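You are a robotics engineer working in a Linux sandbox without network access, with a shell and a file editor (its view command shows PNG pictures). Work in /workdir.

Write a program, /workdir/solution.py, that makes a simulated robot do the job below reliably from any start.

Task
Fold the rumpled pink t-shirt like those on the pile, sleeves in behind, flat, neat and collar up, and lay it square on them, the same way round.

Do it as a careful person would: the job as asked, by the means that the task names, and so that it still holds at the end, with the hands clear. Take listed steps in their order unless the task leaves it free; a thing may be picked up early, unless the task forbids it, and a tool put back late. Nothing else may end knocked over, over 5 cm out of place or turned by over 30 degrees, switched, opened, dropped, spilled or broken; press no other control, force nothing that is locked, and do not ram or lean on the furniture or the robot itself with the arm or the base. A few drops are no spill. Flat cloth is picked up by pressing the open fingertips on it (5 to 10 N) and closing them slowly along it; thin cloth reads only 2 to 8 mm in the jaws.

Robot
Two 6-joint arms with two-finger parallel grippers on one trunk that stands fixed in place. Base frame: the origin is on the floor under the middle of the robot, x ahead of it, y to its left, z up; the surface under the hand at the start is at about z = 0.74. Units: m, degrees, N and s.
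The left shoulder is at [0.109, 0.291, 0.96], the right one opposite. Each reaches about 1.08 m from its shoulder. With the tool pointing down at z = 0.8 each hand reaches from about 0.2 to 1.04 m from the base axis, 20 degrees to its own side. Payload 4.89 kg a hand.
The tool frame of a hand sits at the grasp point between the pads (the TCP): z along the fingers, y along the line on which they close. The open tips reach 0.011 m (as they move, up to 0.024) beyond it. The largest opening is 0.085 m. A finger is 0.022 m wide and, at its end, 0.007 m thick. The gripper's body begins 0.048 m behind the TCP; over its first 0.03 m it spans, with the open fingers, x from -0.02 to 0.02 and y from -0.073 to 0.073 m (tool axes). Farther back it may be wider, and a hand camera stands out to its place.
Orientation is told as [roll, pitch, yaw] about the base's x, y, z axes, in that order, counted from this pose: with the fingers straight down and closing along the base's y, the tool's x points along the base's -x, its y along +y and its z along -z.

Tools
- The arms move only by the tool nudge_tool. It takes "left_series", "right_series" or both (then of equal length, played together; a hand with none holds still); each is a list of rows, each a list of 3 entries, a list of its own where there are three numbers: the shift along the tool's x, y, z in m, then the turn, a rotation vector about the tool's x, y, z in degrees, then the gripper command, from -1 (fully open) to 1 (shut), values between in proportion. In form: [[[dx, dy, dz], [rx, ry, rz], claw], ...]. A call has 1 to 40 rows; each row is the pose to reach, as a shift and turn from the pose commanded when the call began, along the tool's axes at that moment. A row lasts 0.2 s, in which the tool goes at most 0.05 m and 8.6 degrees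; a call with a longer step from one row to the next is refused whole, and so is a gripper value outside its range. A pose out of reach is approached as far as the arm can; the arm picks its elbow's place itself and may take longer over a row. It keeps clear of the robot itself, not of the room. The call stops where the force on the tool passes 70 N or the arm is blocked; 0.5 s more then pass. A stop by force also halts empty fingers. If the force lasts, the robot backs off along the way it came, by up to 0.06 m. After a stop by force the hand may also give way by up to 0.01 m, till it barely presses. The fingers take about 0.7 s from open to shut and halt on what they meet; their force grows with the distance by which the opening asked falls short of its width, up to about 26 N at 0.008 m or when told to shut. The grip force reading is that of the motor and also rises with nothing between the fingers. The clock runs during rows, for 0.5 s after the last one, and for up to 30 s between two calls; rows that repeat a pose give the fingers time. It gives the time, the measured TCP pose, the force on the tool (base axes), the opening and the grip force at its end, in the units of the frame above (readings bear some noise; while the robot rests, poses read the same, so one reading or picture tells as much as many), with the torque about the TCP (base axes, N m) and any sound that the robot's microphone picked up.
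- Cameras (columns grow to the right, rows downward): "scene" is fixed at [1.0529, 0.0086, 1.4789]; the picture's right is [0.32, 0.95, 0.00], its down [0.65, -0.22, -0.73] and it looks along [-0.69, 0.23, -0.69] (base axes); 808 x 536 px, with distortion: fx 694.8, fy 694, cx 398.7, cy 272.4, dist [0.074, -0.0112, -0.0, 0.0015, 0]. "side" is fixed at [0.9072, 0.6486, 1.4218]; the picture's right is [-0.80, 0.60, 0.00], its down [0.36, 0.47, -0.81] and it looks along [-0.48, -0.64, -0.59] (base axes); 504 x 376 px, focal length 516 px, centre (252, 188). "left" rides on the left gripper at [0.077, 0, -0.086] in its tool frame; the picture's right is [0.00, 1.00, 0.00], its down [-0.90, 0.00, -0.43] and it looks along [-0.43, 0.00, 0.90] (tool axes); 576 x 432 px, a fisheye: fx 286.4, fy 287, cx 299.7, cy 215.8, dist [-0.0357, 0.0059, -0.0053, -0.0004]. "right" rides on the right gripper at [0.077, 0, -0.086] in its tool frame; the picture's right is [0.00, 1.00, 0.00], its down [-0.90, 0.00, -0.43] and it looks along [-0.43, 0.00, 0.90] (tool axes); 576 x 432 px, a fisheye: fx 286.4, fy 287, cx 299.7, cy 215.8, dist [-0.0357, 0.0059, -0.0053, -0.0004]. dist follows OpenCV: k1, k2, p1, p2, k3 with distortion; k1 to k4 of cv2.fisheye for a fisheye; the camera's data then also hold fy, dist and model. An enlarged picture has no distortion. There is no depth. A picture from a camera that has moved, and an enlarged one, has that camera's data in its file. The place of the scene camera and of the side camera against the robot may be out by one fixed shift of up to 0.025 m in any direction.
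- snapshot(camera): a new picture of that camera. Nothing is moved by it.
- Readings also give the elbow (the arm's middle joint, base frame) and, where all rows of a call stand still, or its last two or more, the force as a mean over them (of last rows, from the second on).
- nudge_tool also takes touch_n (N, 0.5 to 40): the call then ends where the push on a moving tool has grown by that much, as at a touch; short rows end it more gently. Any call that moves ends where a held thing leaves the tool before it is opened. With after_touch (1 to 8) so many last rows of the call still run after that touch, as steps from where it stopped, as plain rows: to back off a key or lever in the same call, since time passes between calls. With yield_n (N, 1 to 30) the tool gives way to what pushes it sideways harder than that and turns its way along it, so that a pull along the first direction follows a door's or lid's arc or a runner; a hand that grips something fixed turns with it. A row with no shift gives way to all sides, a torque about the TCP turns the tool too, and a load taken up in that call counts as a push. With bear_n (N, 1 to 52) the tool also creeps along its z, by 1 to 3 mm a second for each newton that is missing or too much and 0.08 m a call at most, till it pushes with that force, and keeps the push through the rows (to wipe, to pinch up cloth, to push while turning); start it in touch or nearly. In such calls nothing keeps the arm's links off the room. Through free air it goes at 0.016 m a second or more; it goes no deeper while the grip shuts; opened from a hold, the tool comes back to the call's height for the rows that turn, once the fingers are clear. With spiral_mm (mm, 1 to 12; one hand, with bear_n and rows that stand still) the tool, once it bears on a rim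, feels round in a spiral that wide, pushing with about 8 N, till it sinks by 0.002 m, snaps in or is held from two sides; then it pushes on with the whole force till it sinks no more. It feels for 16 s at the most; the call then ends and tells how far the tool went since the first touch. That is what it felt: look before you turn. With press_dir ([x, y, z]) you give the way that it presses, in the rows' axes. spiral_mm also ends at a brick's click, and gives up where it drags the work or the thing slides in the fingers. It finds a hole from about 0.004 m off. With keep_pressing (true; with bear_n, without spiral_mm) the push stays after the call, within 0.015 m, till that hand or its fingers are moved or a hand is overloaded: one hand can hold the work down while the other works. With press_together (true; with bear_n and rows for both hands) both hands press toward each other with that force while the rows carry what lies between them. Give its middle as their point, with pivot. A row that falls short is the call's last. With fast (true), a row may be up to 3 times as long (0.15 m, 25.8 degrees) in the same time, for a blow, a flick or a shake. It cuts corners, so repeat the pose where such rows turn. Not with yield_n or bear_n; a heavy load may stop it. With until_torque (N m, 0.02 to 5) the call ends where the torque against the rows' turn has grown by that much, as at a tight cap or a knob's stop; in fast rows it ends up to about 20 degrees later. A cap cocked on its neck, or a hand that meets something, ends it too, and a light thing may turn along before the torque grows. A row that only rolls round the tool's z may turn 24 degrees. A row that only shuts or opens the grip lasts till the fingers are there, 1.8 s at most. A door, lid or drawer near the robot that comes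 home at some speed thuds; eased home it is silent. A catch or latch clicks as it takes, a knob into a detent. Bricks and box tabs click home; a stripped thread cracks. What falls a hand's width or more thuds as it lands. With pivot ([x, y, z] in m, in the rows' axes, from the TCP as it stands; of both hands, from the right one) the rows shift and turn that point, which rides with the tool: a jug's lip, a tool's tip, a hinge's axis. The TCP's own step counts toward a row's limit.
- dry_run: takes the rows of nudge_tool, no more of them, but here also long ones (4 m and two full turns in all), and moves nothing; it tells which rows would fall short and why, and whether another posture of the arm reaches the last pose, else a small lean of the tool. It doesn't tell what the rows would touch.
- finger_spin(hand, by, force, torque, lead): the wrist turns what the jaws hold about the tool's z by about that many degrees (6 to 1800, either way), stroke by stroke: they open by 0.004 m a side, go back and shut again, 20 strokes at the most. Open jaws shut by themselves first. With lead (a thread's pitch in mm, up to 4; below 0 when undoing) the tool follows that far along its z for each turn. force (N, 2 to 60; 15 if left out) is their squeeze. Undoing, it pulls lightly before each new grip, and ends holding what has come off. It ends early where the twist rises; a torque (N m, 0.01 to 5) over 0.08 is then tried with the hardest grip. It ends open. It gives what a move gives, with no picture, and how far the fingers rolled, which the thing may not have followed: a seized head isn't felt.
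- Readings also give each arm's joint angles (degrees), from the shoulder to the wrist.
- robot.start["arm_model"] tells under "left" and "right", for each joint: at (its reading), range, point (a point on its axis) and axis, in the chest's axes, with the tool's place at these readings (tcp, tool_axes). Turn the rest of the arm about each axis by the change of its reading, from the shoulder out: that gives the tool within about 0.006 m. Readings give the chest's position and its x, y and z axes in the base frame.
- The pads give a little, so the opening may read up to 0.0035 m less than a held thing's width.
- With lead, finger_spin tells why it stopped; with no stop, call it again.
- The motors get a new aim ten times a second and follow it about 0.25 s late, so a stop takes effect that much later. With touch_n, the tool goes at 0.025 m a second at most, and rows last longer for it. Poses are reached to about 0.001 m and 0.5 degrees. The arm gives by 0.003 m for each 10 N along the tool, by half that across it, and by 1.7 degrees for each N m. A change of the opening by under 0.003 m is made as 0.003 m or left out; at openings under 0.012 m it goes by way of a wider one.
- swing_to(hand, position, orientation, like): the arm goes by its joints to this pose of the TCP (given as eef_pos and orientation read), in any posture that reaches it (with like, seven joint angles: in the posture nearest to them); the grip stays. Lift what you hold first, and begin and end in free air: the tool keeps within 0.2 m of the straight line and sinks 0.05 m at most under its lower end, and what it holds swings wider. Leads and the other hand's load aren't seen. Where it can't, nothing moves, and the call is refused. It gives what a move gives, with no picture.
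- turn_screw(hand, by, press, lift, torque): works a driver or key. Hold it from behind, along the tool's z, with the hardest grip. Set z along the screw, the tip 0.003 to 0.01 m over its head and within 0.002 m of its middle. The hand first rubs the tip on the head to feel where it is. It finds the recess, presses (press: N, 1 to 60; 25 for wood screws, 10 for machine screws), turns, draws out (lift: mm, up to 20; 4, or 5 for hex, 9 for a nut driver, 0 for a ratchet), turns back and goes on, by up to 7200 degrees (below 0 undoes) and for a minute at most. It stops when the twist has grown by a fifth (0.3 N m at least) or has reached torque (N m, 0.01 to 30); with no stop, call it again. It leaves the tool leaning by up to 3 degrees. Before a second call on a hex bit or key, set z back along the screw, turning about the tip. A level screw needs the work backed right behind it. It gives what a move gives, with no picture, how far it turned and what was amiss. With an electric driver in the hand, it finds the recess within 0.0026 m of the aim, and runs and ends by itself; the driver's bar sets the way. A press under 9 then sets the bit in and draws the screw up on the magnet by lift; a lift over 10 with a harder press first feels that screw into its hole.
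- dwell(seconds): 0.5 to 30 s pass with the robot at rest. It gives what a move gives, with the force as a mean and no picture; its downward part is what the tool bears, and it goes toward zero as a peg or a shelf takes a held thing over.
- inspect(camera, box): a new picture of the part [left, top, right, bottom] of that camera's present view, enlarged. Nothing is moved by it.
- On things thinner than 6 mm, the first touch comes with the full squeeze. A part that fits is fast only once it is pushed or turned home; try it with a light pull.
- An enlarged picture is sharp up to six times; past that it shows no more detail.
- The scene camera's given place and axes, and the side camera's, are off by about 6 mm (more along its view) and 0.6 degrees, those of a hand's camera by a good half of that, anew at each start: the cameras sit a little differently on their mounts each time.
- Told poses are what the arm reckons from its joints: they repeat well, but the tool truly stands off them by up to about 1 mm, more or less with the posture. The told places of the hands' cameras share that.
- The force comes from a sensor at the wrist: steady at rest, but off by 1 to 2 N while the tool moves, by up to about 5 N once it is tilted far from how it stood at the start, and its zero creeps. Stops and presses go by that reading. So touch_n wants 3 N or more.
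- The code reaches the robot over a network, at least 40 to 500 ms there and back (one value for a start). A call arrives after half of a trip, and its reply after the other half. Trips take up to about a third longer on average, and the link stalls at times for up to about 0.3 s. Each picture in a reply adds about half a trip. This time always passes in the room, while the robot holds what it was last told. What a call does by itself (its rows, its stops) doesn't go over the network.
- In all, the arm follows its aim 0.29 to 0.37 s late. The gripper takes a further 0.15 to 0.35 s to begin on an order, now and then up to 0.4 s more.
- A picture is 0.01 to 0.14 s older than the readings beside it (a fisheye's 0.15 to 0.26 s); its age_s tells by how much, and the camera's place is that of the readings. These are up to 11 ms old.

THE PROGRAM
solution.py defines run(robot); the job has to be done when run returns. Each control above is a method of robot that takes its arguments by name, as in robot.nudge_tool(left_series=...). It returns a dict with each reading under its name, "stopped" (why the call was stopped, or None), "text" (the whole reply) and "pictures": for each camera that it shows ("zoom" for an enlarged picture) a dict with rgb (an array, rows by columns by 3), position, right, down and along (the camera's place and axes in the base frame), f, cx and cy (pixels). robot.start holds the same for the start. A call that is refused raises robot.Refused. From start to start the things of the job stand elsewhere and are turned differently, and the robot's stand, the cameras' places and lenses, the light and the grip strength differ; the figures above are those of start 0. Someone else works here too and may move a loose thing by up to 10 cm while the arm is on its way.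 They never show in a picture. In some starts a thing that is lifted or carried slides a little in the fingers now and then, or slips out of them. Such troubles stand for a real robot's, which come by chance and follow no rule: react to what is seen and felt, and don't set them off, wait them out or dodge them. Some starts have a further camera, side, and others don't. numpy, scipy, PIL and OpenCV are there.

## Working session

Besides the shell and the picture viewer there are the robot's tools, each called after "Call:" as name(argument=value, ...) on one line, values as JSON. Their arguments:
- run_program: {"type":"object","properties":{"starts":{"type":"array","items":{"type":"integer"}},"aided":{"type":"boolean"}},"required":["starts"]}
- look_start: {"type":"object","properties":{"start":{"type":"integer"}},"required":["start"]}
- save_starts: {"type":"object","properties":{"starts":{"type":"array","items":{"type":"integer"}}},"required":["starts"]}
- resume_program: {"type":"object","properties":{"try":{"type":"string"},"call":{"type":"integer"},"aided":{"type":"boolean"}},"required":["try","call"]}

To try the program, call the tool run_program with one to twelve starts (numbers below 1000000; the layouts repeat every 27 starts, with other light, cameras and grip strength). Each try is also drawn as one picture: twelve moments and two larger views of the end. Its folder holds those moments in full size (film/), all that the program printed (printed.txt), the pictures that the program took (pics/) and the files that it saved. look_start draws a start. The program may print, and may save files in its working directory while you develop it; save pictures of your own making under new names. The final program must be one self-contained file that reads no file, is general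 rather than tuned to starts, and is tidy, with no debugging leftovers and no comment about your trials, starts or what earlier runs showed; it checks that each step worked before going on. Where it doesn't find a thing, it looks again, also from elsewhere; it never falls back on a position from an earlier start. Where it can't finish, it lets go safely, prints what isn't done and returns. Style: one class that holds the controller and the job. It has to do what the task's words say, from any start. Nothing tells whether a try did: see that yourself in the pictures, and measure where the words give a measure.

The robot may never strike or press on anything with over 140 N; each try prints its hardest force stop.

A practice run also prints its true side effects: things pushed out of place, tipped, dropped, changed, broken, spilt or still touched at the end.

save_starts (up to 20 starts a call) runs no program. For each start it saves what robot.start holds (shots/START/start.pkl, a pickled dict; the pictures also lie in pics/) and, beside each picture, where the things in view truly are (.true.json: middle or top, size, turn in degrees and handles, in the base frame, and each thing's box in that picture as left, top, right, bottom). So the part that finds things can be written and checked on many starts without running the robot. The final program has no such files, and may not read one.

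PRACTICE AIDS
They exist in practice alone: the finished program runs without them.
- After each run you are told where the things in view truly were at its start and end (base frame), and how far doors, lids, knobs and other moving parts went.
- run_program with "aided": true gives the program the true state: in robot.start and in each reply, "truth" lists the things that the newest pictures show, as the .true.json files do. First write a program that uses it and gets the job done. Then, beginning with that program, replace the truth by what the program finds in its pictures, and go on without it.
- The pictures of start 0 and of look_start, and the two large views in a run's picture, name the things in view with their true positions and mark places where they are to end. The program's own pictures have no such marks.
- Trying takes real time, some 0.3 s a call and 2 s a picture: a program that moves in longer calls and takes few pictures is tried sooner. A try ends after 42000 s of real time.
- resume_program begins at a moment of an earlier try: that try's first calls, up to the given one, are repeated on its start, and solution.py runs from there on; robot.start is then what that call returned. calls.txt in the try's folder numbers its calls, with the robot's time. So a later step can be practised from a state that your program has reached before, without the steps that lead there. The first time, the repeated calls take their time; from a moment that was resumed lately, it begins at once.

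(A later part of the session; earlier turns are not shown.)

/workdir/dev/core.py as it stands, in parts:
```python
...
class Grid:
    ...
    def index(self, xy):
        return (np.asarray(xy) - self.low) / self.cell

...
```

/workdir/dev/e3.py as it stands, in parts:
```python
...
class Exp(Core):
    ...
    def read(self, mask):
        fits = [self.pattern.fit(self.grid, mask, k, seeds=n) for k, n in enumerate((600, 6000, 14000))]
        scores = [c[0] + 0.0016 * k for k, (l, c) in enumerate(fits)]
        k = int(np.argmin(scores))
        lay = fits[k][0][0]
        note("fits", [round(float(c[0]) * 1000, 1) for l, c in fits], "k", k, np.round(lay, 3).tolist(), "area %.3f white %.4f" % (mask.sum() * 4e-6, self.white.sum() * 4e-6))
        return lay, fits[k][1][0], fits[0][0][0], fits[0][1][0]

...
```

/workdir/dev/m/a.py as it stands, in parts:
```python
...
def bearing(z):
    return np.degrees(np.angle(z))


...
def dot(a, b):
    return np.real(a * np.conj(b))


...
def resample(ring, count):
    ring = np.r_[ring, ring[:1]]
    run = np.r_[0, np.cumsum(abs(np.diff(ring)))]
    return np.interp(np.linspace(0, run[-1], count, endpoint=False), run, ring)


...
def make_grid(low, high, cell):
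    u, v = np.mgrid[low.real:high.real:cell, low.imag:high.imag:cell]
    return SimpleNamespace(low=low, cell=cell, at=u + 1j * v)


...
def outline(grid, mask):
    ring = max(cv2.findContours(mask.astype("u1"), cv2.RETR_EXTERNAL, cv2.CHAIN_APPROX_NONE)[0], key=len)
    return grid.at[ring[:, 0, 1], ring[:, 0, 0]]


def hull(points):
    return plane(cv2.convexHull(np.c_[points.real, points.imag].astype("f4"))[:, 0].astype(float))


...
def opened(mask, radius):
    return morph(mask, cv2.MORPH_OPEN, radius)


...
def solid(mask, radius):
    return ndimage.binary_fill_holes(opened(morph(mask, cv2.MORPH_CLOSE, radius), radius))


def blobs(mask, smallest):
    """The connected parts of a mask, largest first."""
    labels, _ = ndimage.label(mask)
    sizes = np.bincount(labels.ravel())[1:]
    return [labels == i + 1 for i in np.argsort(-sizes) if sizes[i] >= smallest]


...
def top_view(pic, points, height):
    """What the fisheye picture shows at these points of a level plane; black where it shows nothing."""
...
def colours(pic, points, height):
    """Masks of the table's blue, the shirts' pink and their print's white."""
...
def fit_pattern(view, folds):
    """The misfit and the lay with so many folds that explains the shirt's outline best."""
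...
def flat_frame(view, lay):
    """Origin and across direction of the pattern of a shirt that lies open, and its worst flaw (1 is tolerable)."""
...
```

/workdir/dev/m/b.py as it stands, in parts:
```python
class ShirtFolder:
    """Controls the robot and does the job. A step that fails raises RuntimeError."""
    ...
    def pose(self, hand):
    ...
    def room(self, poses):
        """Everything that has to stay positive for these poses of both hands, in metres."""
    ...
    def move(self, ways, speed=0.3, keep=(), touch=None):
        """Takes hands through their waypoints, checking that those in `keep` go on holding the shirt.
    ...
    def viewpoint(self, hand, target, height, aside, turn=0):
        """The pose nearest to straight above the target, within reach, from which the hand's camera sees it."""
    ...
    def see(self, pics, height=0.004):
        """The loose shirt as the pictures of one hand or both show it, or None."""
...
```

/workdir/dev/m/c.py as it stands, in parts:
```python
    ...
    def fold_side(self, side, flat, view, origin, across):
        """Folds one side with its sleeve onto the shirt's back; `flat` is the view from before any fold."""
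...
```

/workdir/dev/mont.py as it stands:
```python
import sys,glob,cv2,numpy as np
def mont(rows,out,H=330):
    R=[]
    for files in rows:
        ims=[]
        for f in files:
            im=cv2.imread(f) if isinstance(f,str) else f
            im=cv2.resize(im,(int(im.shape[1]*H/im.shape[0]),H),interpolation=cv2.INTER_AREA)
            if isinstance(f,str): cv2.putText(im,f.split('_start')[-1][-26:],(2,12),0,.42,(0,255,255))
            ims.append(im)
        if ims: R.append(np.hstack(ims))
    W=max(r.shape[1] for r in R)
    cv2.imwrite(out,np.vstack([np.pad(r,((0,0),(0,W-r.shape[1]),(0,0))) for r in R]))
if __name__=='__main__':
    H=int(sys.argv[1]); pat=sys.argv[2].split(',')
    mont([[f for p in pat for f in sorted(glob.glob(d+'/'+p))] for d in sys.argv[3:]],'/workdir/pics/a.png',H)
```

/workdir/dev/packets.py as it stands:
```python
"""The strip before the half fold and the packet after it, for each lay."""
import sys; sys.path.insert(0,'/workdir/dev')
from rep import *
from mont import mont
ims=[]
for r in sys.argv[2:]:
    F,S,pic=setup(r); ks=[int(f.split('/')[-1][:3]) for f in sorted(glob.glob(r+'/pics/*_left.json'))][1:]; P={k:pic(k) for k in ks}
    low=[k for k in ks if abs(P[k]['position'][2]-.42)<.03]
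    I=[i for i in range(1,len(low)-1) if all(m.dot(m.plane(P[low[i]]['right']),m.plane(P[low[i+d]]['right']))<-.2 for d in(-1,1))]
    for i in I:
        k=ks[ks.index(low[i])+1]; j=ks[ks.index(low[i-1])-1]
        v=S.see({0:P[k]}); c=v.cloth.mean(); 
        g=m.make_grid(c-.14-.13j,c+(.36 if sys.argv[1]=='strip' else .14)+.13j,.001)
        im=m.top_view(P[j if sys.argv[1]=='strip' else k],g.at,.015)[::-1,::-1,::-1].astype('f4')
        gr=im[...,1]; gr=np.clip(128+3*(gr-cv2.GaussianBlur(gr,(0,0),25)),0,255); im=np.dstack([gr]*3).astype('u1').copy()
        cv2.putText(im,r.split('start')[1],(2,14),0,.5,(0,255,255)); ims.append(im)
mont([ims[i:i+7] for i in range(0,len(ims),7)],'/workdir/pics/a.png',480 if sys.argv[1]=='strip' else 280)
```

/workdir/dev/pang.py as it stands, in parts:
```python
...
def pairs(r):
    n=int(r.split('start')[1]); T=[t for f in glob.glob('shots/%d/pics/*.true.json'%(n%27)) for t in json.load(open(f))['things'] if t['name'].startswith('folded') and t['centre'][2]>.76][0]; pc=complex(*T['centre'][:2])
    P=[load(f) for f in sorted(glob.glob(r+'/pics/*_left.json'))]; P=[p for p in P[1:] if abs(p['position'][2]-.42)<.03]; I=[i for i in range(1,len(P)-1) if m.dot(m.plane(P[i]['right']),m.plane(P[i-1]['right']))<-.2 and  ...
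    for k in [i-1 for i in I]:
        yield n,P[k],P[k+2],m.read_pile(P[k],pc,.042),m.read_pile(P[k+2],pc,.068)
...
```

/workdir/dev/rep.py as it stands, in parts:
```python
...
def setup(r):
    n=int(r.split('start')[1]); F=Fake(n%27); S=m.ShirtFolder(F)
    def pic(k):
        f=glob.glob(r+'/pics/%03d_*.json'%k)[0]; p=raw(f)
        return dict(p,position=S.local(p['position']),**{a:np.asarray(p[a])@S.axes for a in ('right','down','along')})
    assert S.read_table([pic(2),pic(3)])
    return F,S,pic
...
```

View /workdir/pics/a.png

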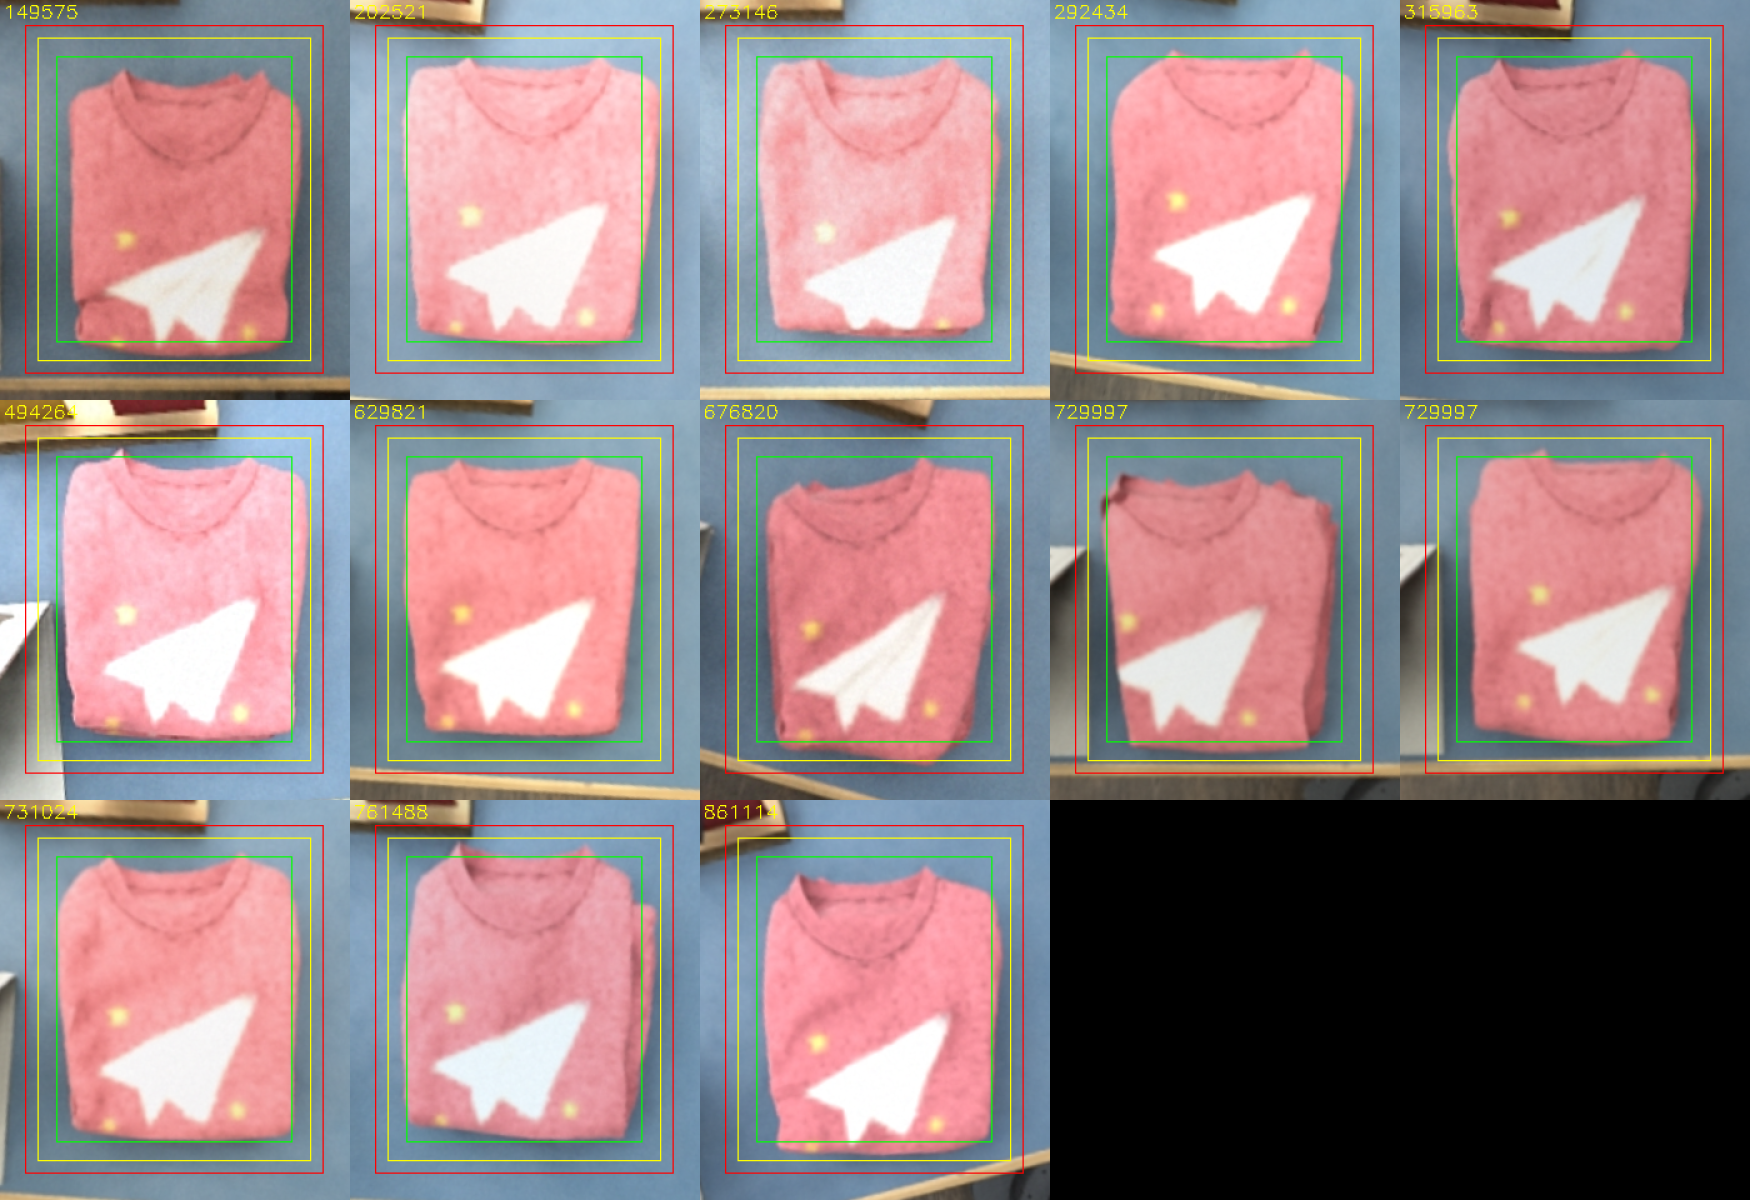

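```bash
cd /workdir && cat > /tmp/r3.py <<'E'
import sys; sys.path.insert(0,'/workdir/dev')
from rep import *
import importlib.util,traceback
r='runs/029_start273146'; F,S,pic=setup(r)
print('span',S.span,'mid',S.mid,'near',S.near)
flat=S.see({0:pic(88),1:pic(89)}); o,ac,fl=m.flat_frame(flat,m.fit_pattern(flat,0)[1]); print(o,m.bearing(ac),fl)
S.move({h:[dict(pose=S.viewpoint(h,S.centre,.55,.2),give=m.AIMED)] for h in m.BOTH},.6)
R=m.ShirtFolder.relax
def relax(self,wish,give,tie=0.):
    e,c=R(self,wish,give,tie)
    if tie:
        rm=self.room(e); p=np.concatenate([[[self.pose(h) for h in m.BOTH]],e]); 
        print([f.name for f in traceback.extract_stack()[-5:-2]],len(e),'min %.4f at'%rm.min(),np.unravel_index(rm.argmin(),rm.shape),'arms %.4f between %.4f'%(rm[:,-1].min(),self.room(np.linspace(p[:-1],p[1:],6))[...,-1].min()))
        if rm.min()<-.004: print(e[:,0],e[:,1],rm.min(1),rm.argmin(1),sep='\n')
    return e,c
m.ShirtFolder.relax=relax
try: S.fold_side(-1,flat,flat,o,ac)
except RuntimeError as e: print('ERR',e)
E
python3 /tmp/r3.py; sed -n 64,73p runs/029_start273146/calls.txt; for n in 761488 676820; do ls runs/029_start$n/pics/*.png | sed 's/.*\///' | tr '\n' ' '; echo; done
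```

```text
span 0.5373075008392334 mid 0.2728812157522524 near 0.012
(0.4376673459337207+0.2931215123195213j) 94.16821511171591 1.0307651295861513
['pinch', 'approach', 'crowding'] 11 min 0.0083 at (8, 24) arms 0.0083 between 0.0051
['approach', '<lambda>', 'crowding'] 11 min 0.0083 at (8, 24) arms 0.0083 between 0.0051
['approach', '<lambda>', 'crowding'] 15 min 0.0019 at (13, 24) arms 0.0019 between -0.0124
['<lambda>', 'crowding', 'plan'] 42 min -0.0002 at (39, 24) arms -0.0002 between -0.0008
['approach', '<lambda>', 'crowding'] 15 min 0.0087 at (14, 24) arms 0.0087 between 0.0029
['pinch', 'approach', 'move'] 15 min 0.0087 at (14, 24) arms 0.0087 between 0.0029
['fold_side', 'pinch', 'move'] 9 min 0.0091 at (3, 24) arms 0.0091 between 0.0087
['fold_side', 'fold_over', 'move'] 13 min -0.0028 at (4, 24) arms -0.0028 between -0.0421
['fold_over', 'move', 'plan'] 29 min -0.0035 at (12, 24) arms -0.0035 between -0.0376
ERR the arms find no clear way
64 149.5 s nudge_tool
65 152.1 s nudge_tool
66 152.2 s snapshot
67 152.5 s snapshot
68 159.2 s nudge_tool
69 161.9 s nudge_tool
70 165.1 s nudge_tool
71 172.8 s nudge_tool
72 172.9 s snapshot
73 173.2 s snapshot
000_left.png 000_right.png 000_scene.png 000_side.png 002_left.png 003_right.png 016_left.png 017_right.png 023_right.png 029_left.png 039_left.png 040_right.png 051_left.png 052_right.png 064_left.png 065_right.png 076_left.png 077_right.png 088_left.png 089_right.png 096_right.png 101_left.png 102_right.png 109_left.png 113_left.png 114_right.png 121_left.png 124_left.png 129_left.png 130_right.png 140_right.png 146_left.png 
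000_left.png 000_right.png 000_scene.png 000_side.png 002_left.png 003_right.png 015_left.png 016_right.png 022_left.png 028_right.png 039_left.png 040_right.png 051_left.png 052_right.png 063_left.png 064_right.png 075_left.png 076_right.png 087_left.png 088_right.png 095_right.png 100_left.png 101_right.png 108_left.png 113_left.png 114_right.png 121_left.png 123_left.png 129_left.png 130_right.png 140_right.png 146_left.png 
```

```bash
cd /workdir && python3 dev/packets.py packet runs/029_* && cp pics/a.png pics/b1.png && python3 dev/packets.py strip runs/029_* && cp pics/a.png pics/b2.png
```

```text
(no output)
```

View /workdir/pics/b1.png

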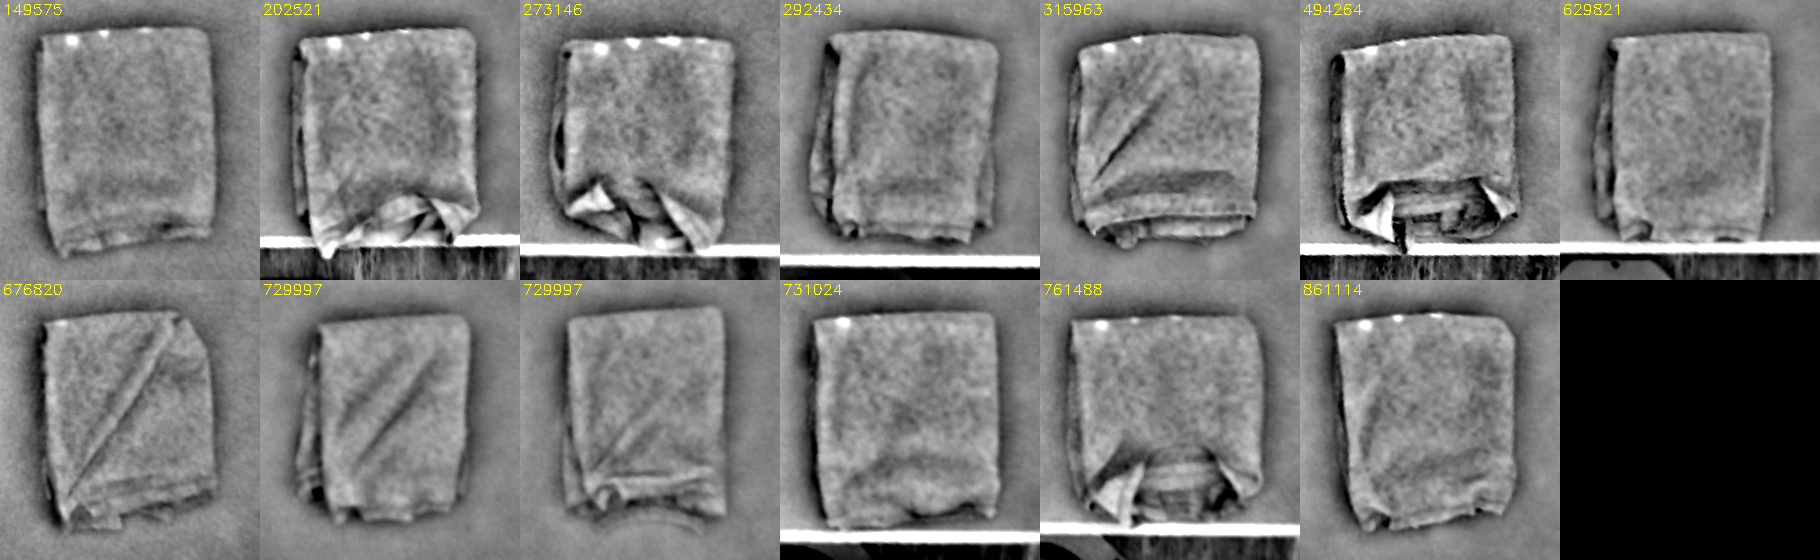

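View /workdir/pics/b2.png

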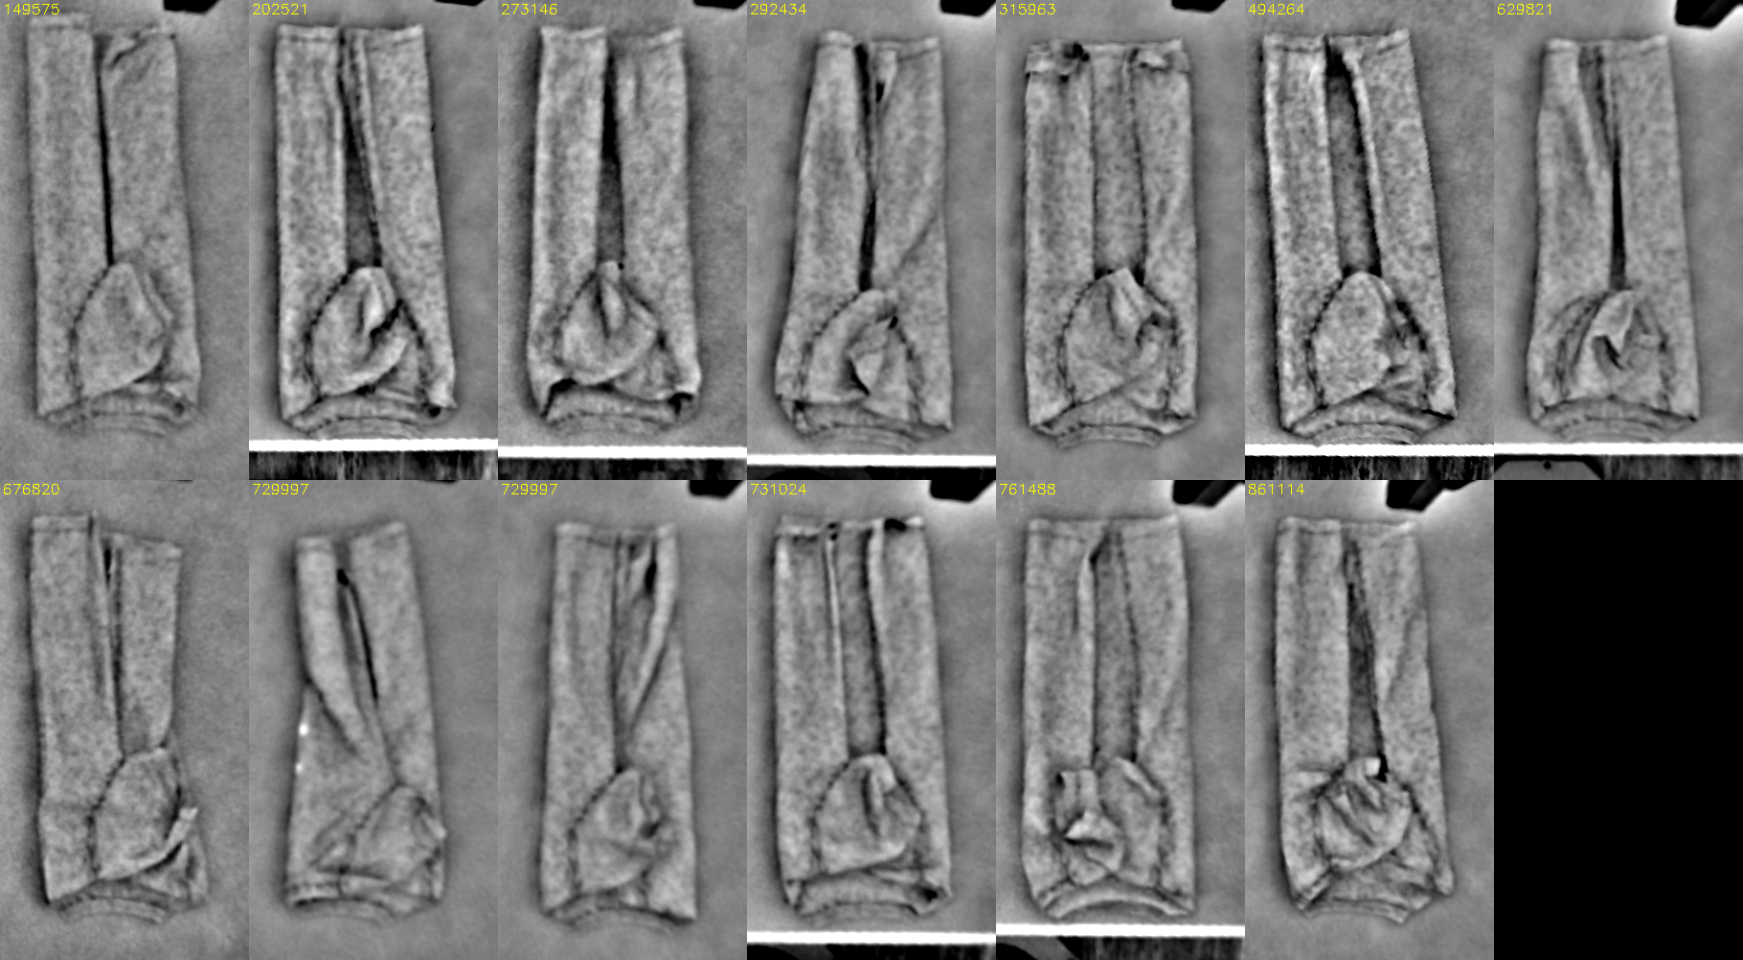

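```bash
cd /workdir && cat > dev/step.py <<'E'
import sys; sys.path.insert(0,'/workdir/dev')
from pang import *
def rim(pic,guess,top):
    grid = m.make_grid(guess - 0.28 - 0.28j, guess + 0.28 + 0.28j, 0.002)
    parts = m.blobs(m.opened(m.solid(m.colours(pic, grid.at, top - 0.014)[1], 2), 4), 6000)
    return m.outline(grid,min(parts, key=lambda part: abs(grid.at[part].mean() - guess)))
R=[]
for r in sys.argv[1:]:
    for n,p,q,b,a in pairs(r):
        z=(rim(q,b.middle,.068)-a.middle)/b.axis; H=(m.resample(a.ring,600)-a.middle)/b.axis; o=[]
        for s in m.SIDE:
            e=z[(z.imag*s>.04)&(abs(z.real)<.085)]
            notch=abs(e[:,None]-H).min(1).max()
            l=np.arange(-.085,.086,.005); w=np.array([abs(e.imag[abs(e.real-x)<.003]).max() for x in l])
            o+=[notch,abs(w[3:]-w[:-3]).max()]
        ways=b.axis*np.array([1,1j,-1,-1j]); be=[round(1000*(m.dot(a.ring,w).max()-m.dot(b.ring,w).max())) for w in ways]
        R.append((max(o[0],o[2]),r[5:8],n,np.round(1000*np.array(o)),be,p,q,b))
R.sort(key=lambda t:-t[0]); ims=[]
for t in R[:15]:
    print(*t[1:5]); q,b=t[6:]; g=m.make_grid(-.16-.14j,.16+.14j,.001)
    im=m.top_view(q,b.middle+b.axis*(g.at+.004),.055)[::-1,::-1,::-1].copy(); cv2.putText(im,'%d %.1f'%(t[2],t[0]*1000),(2,14),0,.5,(0,255,255)); ims.append(im)
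print(len(R),np.round(1000*np.percentile([t[0] for t in R],[25,50,75,90]),1))
mont([ims[i:i+5] for i in range(0,len(ims),5)],'/workdir/pics/a.png',400)
E
python3 dev/step.py runs/018_* runs/019_* runs/020_* runs/022_* runs/028_* runs/029_* 2>&1
```

```text
Traceback (most recent call last):
  File "/workdir/dev/step.py", line 14, in <module>
    l=np.arange(-.085,.086,.005); w=np.array([abs(e.imag[abs(e.real-x)<.003]).max() for x in l])
                                              ~~~~~~~~~~~~~~~~~~~~~~~~~~~~~~~~~~~^^
ValueError: zero-size array to reduction operation maximum which has no identity
```

View /workdir/pics/a.png

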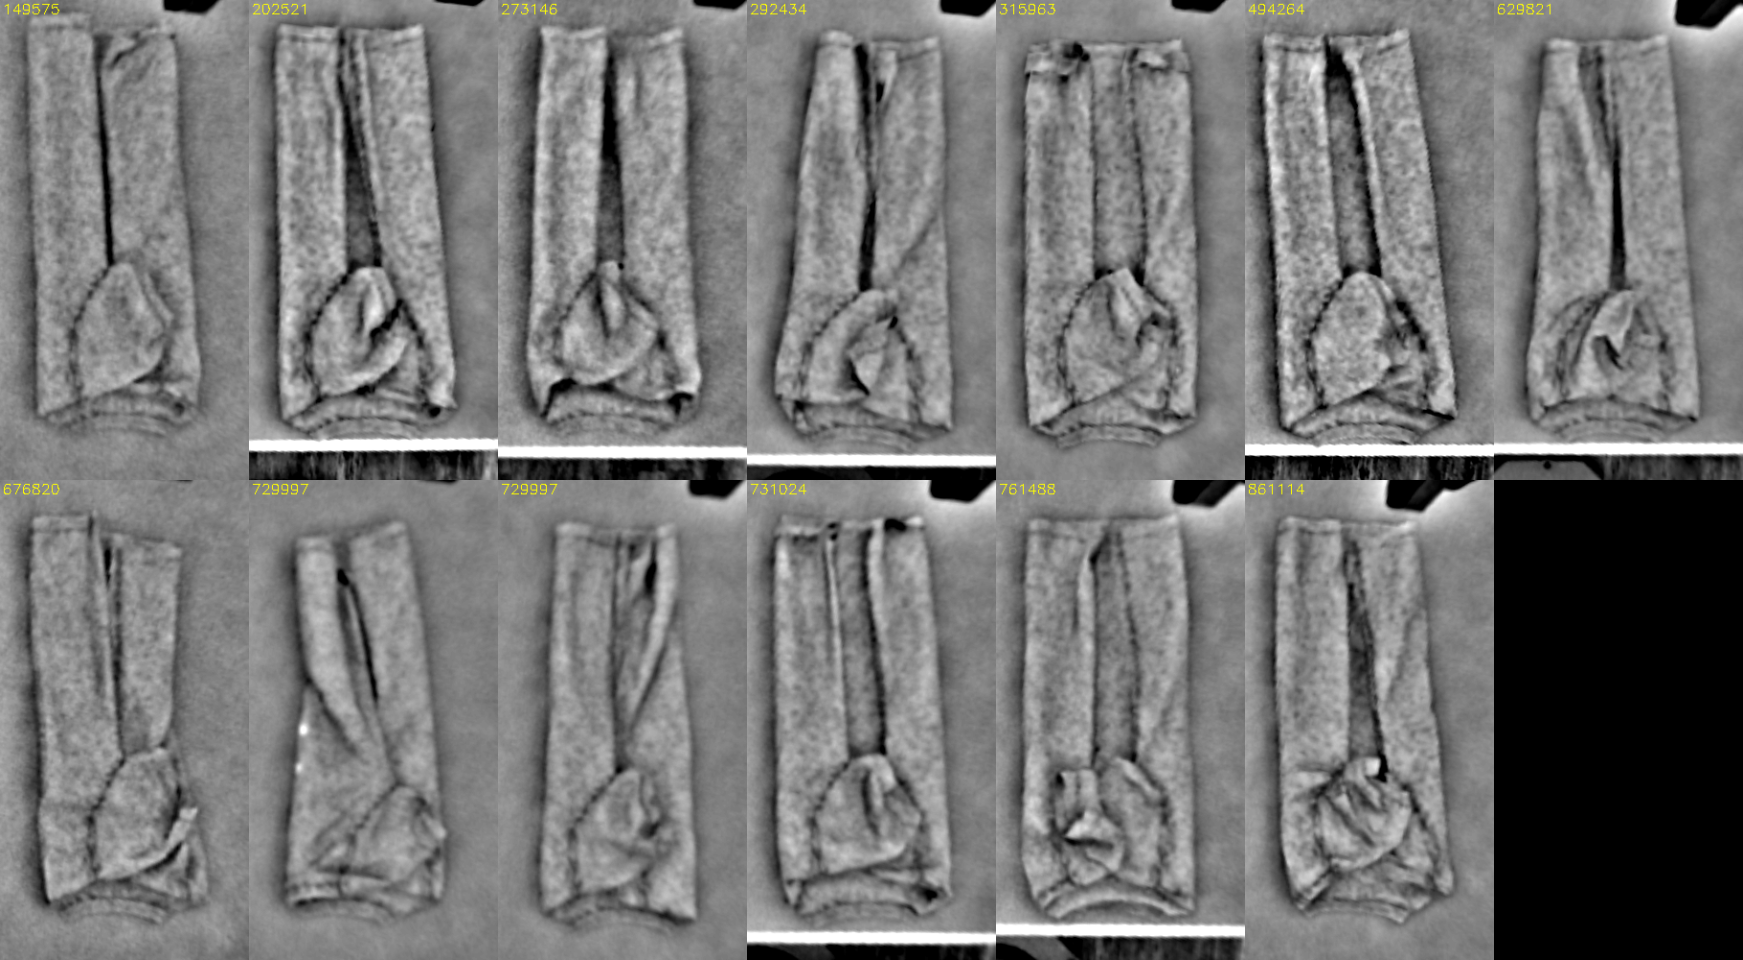

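```bash
cd /workdir && sed -i 's/<.003\]).max() for x in l\])/<.003]).max(initial=0) for x in l]); w=w[w>0]/' dev/step.py && python3 dev/step.py runs/018_* runs/019_* runs/020_* runs/022_* runs/028_* runs/029_* 2>&1
```

```text
020 755177 [49.  4. 55.  2.] [-2, 12, 4, -2]
028 323448 [41.  9. 52.  3.] [-2, 2, -1, -1]
029 729997 [43. 22.  2.  8.] [-6, 6, 8, -2]
028 688150 [ 5.  3. 26.  3.] [-6, -2, 5, 1]
019 667123 [3. 2. 9. 6.] [4, 2, -4, 8]
029 761488 [ 2.  3.  7. 17.] [14, 3, -3, 11]
019 426546 [ 2.  4.  7. 10.] [16, 4, -2, 4]
018 275276 [ 7. 11.  5.  6.] [-8, 7, 13, 5]
028 765304 [7. 9. 2. 5.] [10, 1, 4, 10]
029 149575 [4. 4. 7. 4.] [-8, -12, 8, 6]
022 167958 [7. 2. 3. 5.] [0, 2, 15, -3]
028 149483 [2. 4. 6. 8.] [7, 7, 3, 8]
018 361413 [6. 4. 3. 4.] [-4, 0, 12, 7]
018 635118 [6. 4. 2. 4.] [-2, -5, 14, 9]
019 510344 [3. 4. 6. 4.] [3, 1, 4, 8]
82 [3.7 4.3 5.5 6.8]
```

View /workdir/pics/a.png

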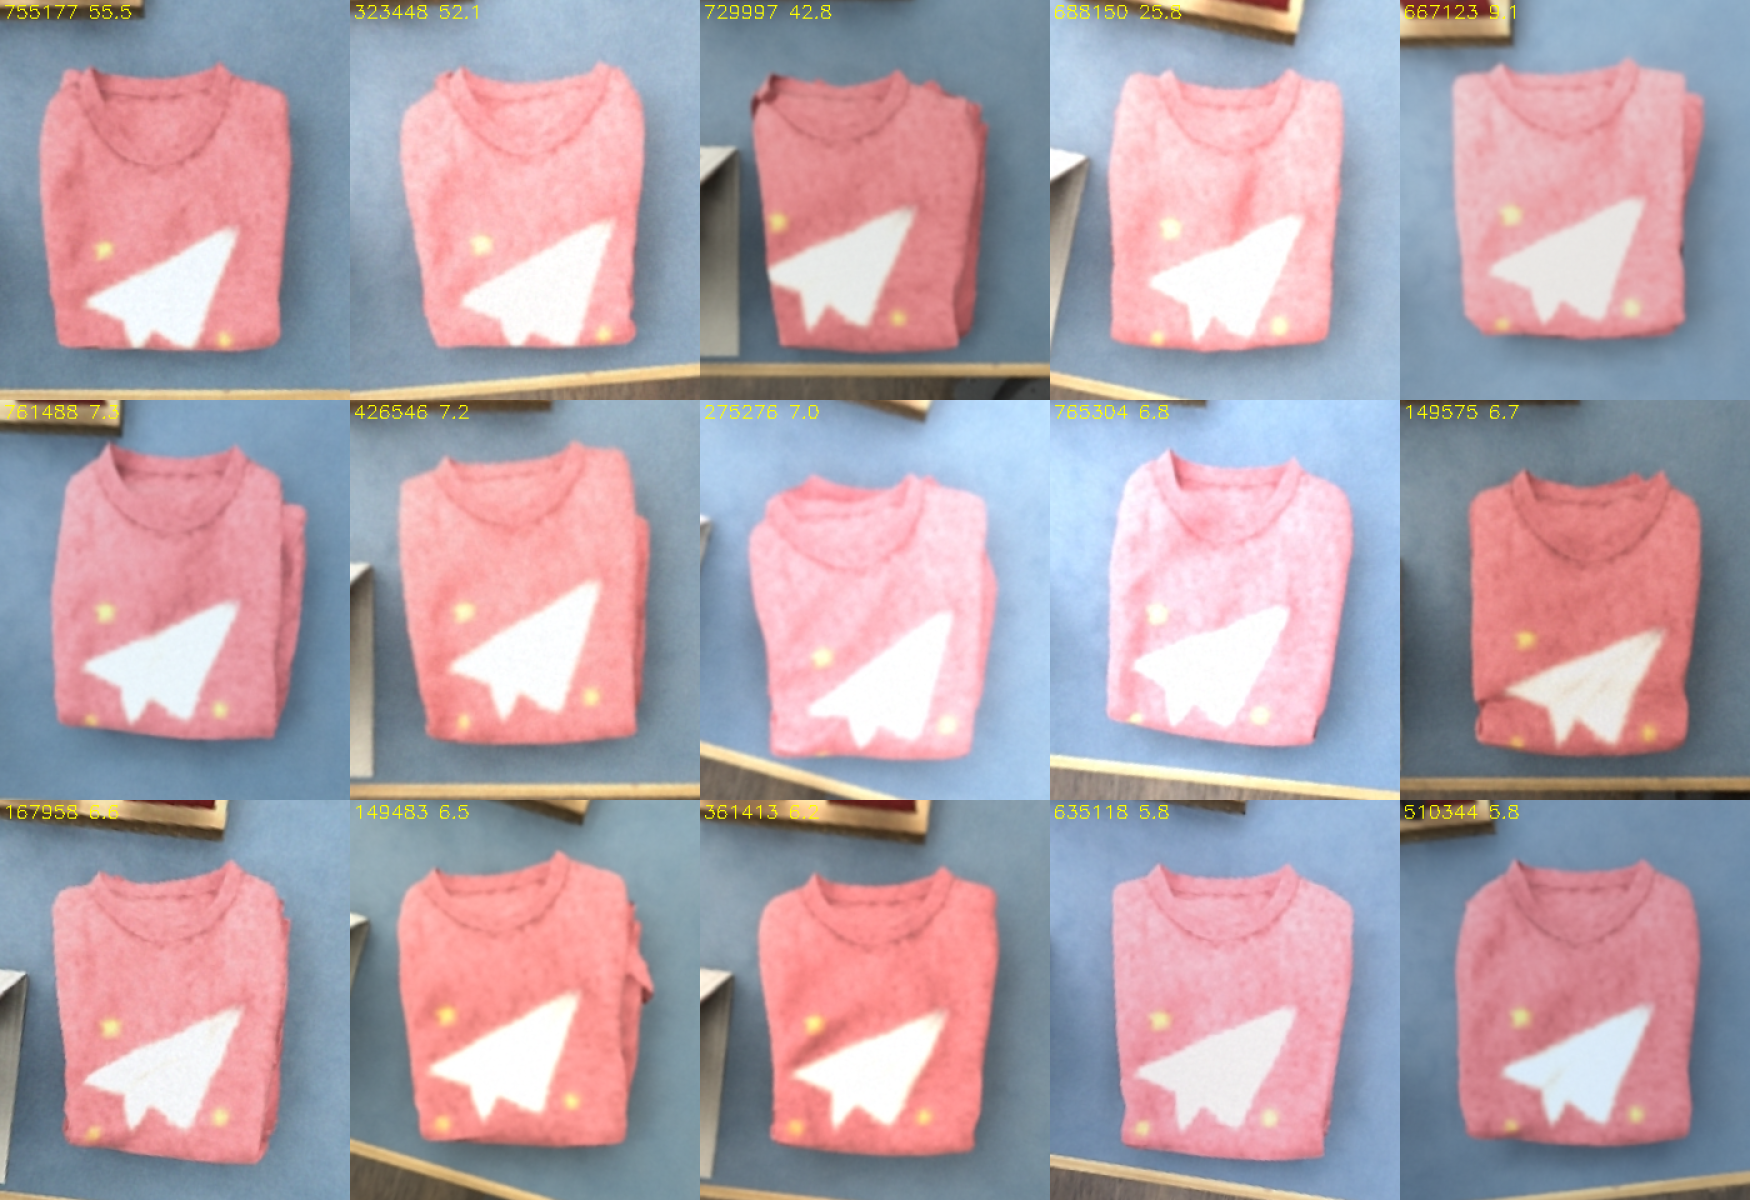

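```bash
cd /workdir && python3 - <<'E'
s=open('dev/step.py').read()
a=s.index("            e=z[(z.imag*s>.04)"); b=s.index("        ways=")
s=s[:a]+'''            e=z[(z.imag*s>.072)&(z.real>0.01)]; h=m.resample(m.hull(e),300)
            h=h[(h.imag*s>.073)&(h.real>.011)]
            # depth of the outline inside the hull of this quarter, measured to the hull's outer part
            P=m.hull(np.r_[e,.01+.03j*s,e.real.max()+.03j*s]); Pc=np.c_[P.real,P.imag].astype('f4')*1000
            notch=max(cv2.pointPolygonTest(Pc,(float(w.real*1000),float(w.imag*1000)),True) for w in e)/1000
            o+=[notch,0]
'''+s[b:]
open('dev/step.py','w').write(s)
E
python3 dev/step.py runs/018_* runs/019_* runs/020_* runs/022_* runs/028_* runs/029_* 2>&1
```

```text
029 761488 [2. 0. 7. 0.] [14, 3, -3, 11]
019 426546 [2. 0. 7. 0.] [16, 4, -2, 4]
028 765304 [7. 0. 1. 0.] [10, 1, 4, 10]
028 678348 [5. 0. 2. 0.] [4, -6, 6, 8]
018 275276 [3. 0. 5. 0.] [-8, 7, 13, 5]
028 149483 [3. 0. 5. 0.] [7, 7, 3, 8]
028 84702 [2. 0. 4. 0.] [7, 5, 9, -3]
018 684266 [2. 0. 4. 0.] [0, 0, 18, 4]
020 294544 [3. 0. 4. 0.] [2, -5, 1, 1]
029 676820 [2. 0. 4. 0.] [4, -8, 17, 2]
018 609145 [4. 0. 3. 0.] [14, 11, 16, -1]
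019 667123 [2. 0. 4. 0.] [4, 2, -4, 8]
019 101488 [2. 0. 4. 0.] [2, 0, 10, -4]
019 522577 [3. 0. 2. 0.] [14, 22, -4, 7]
029 273146 [2. 0. 3. 0.] [6, 0, -4, 6]
82 [1.9 2.3 3.2 3.9]
```

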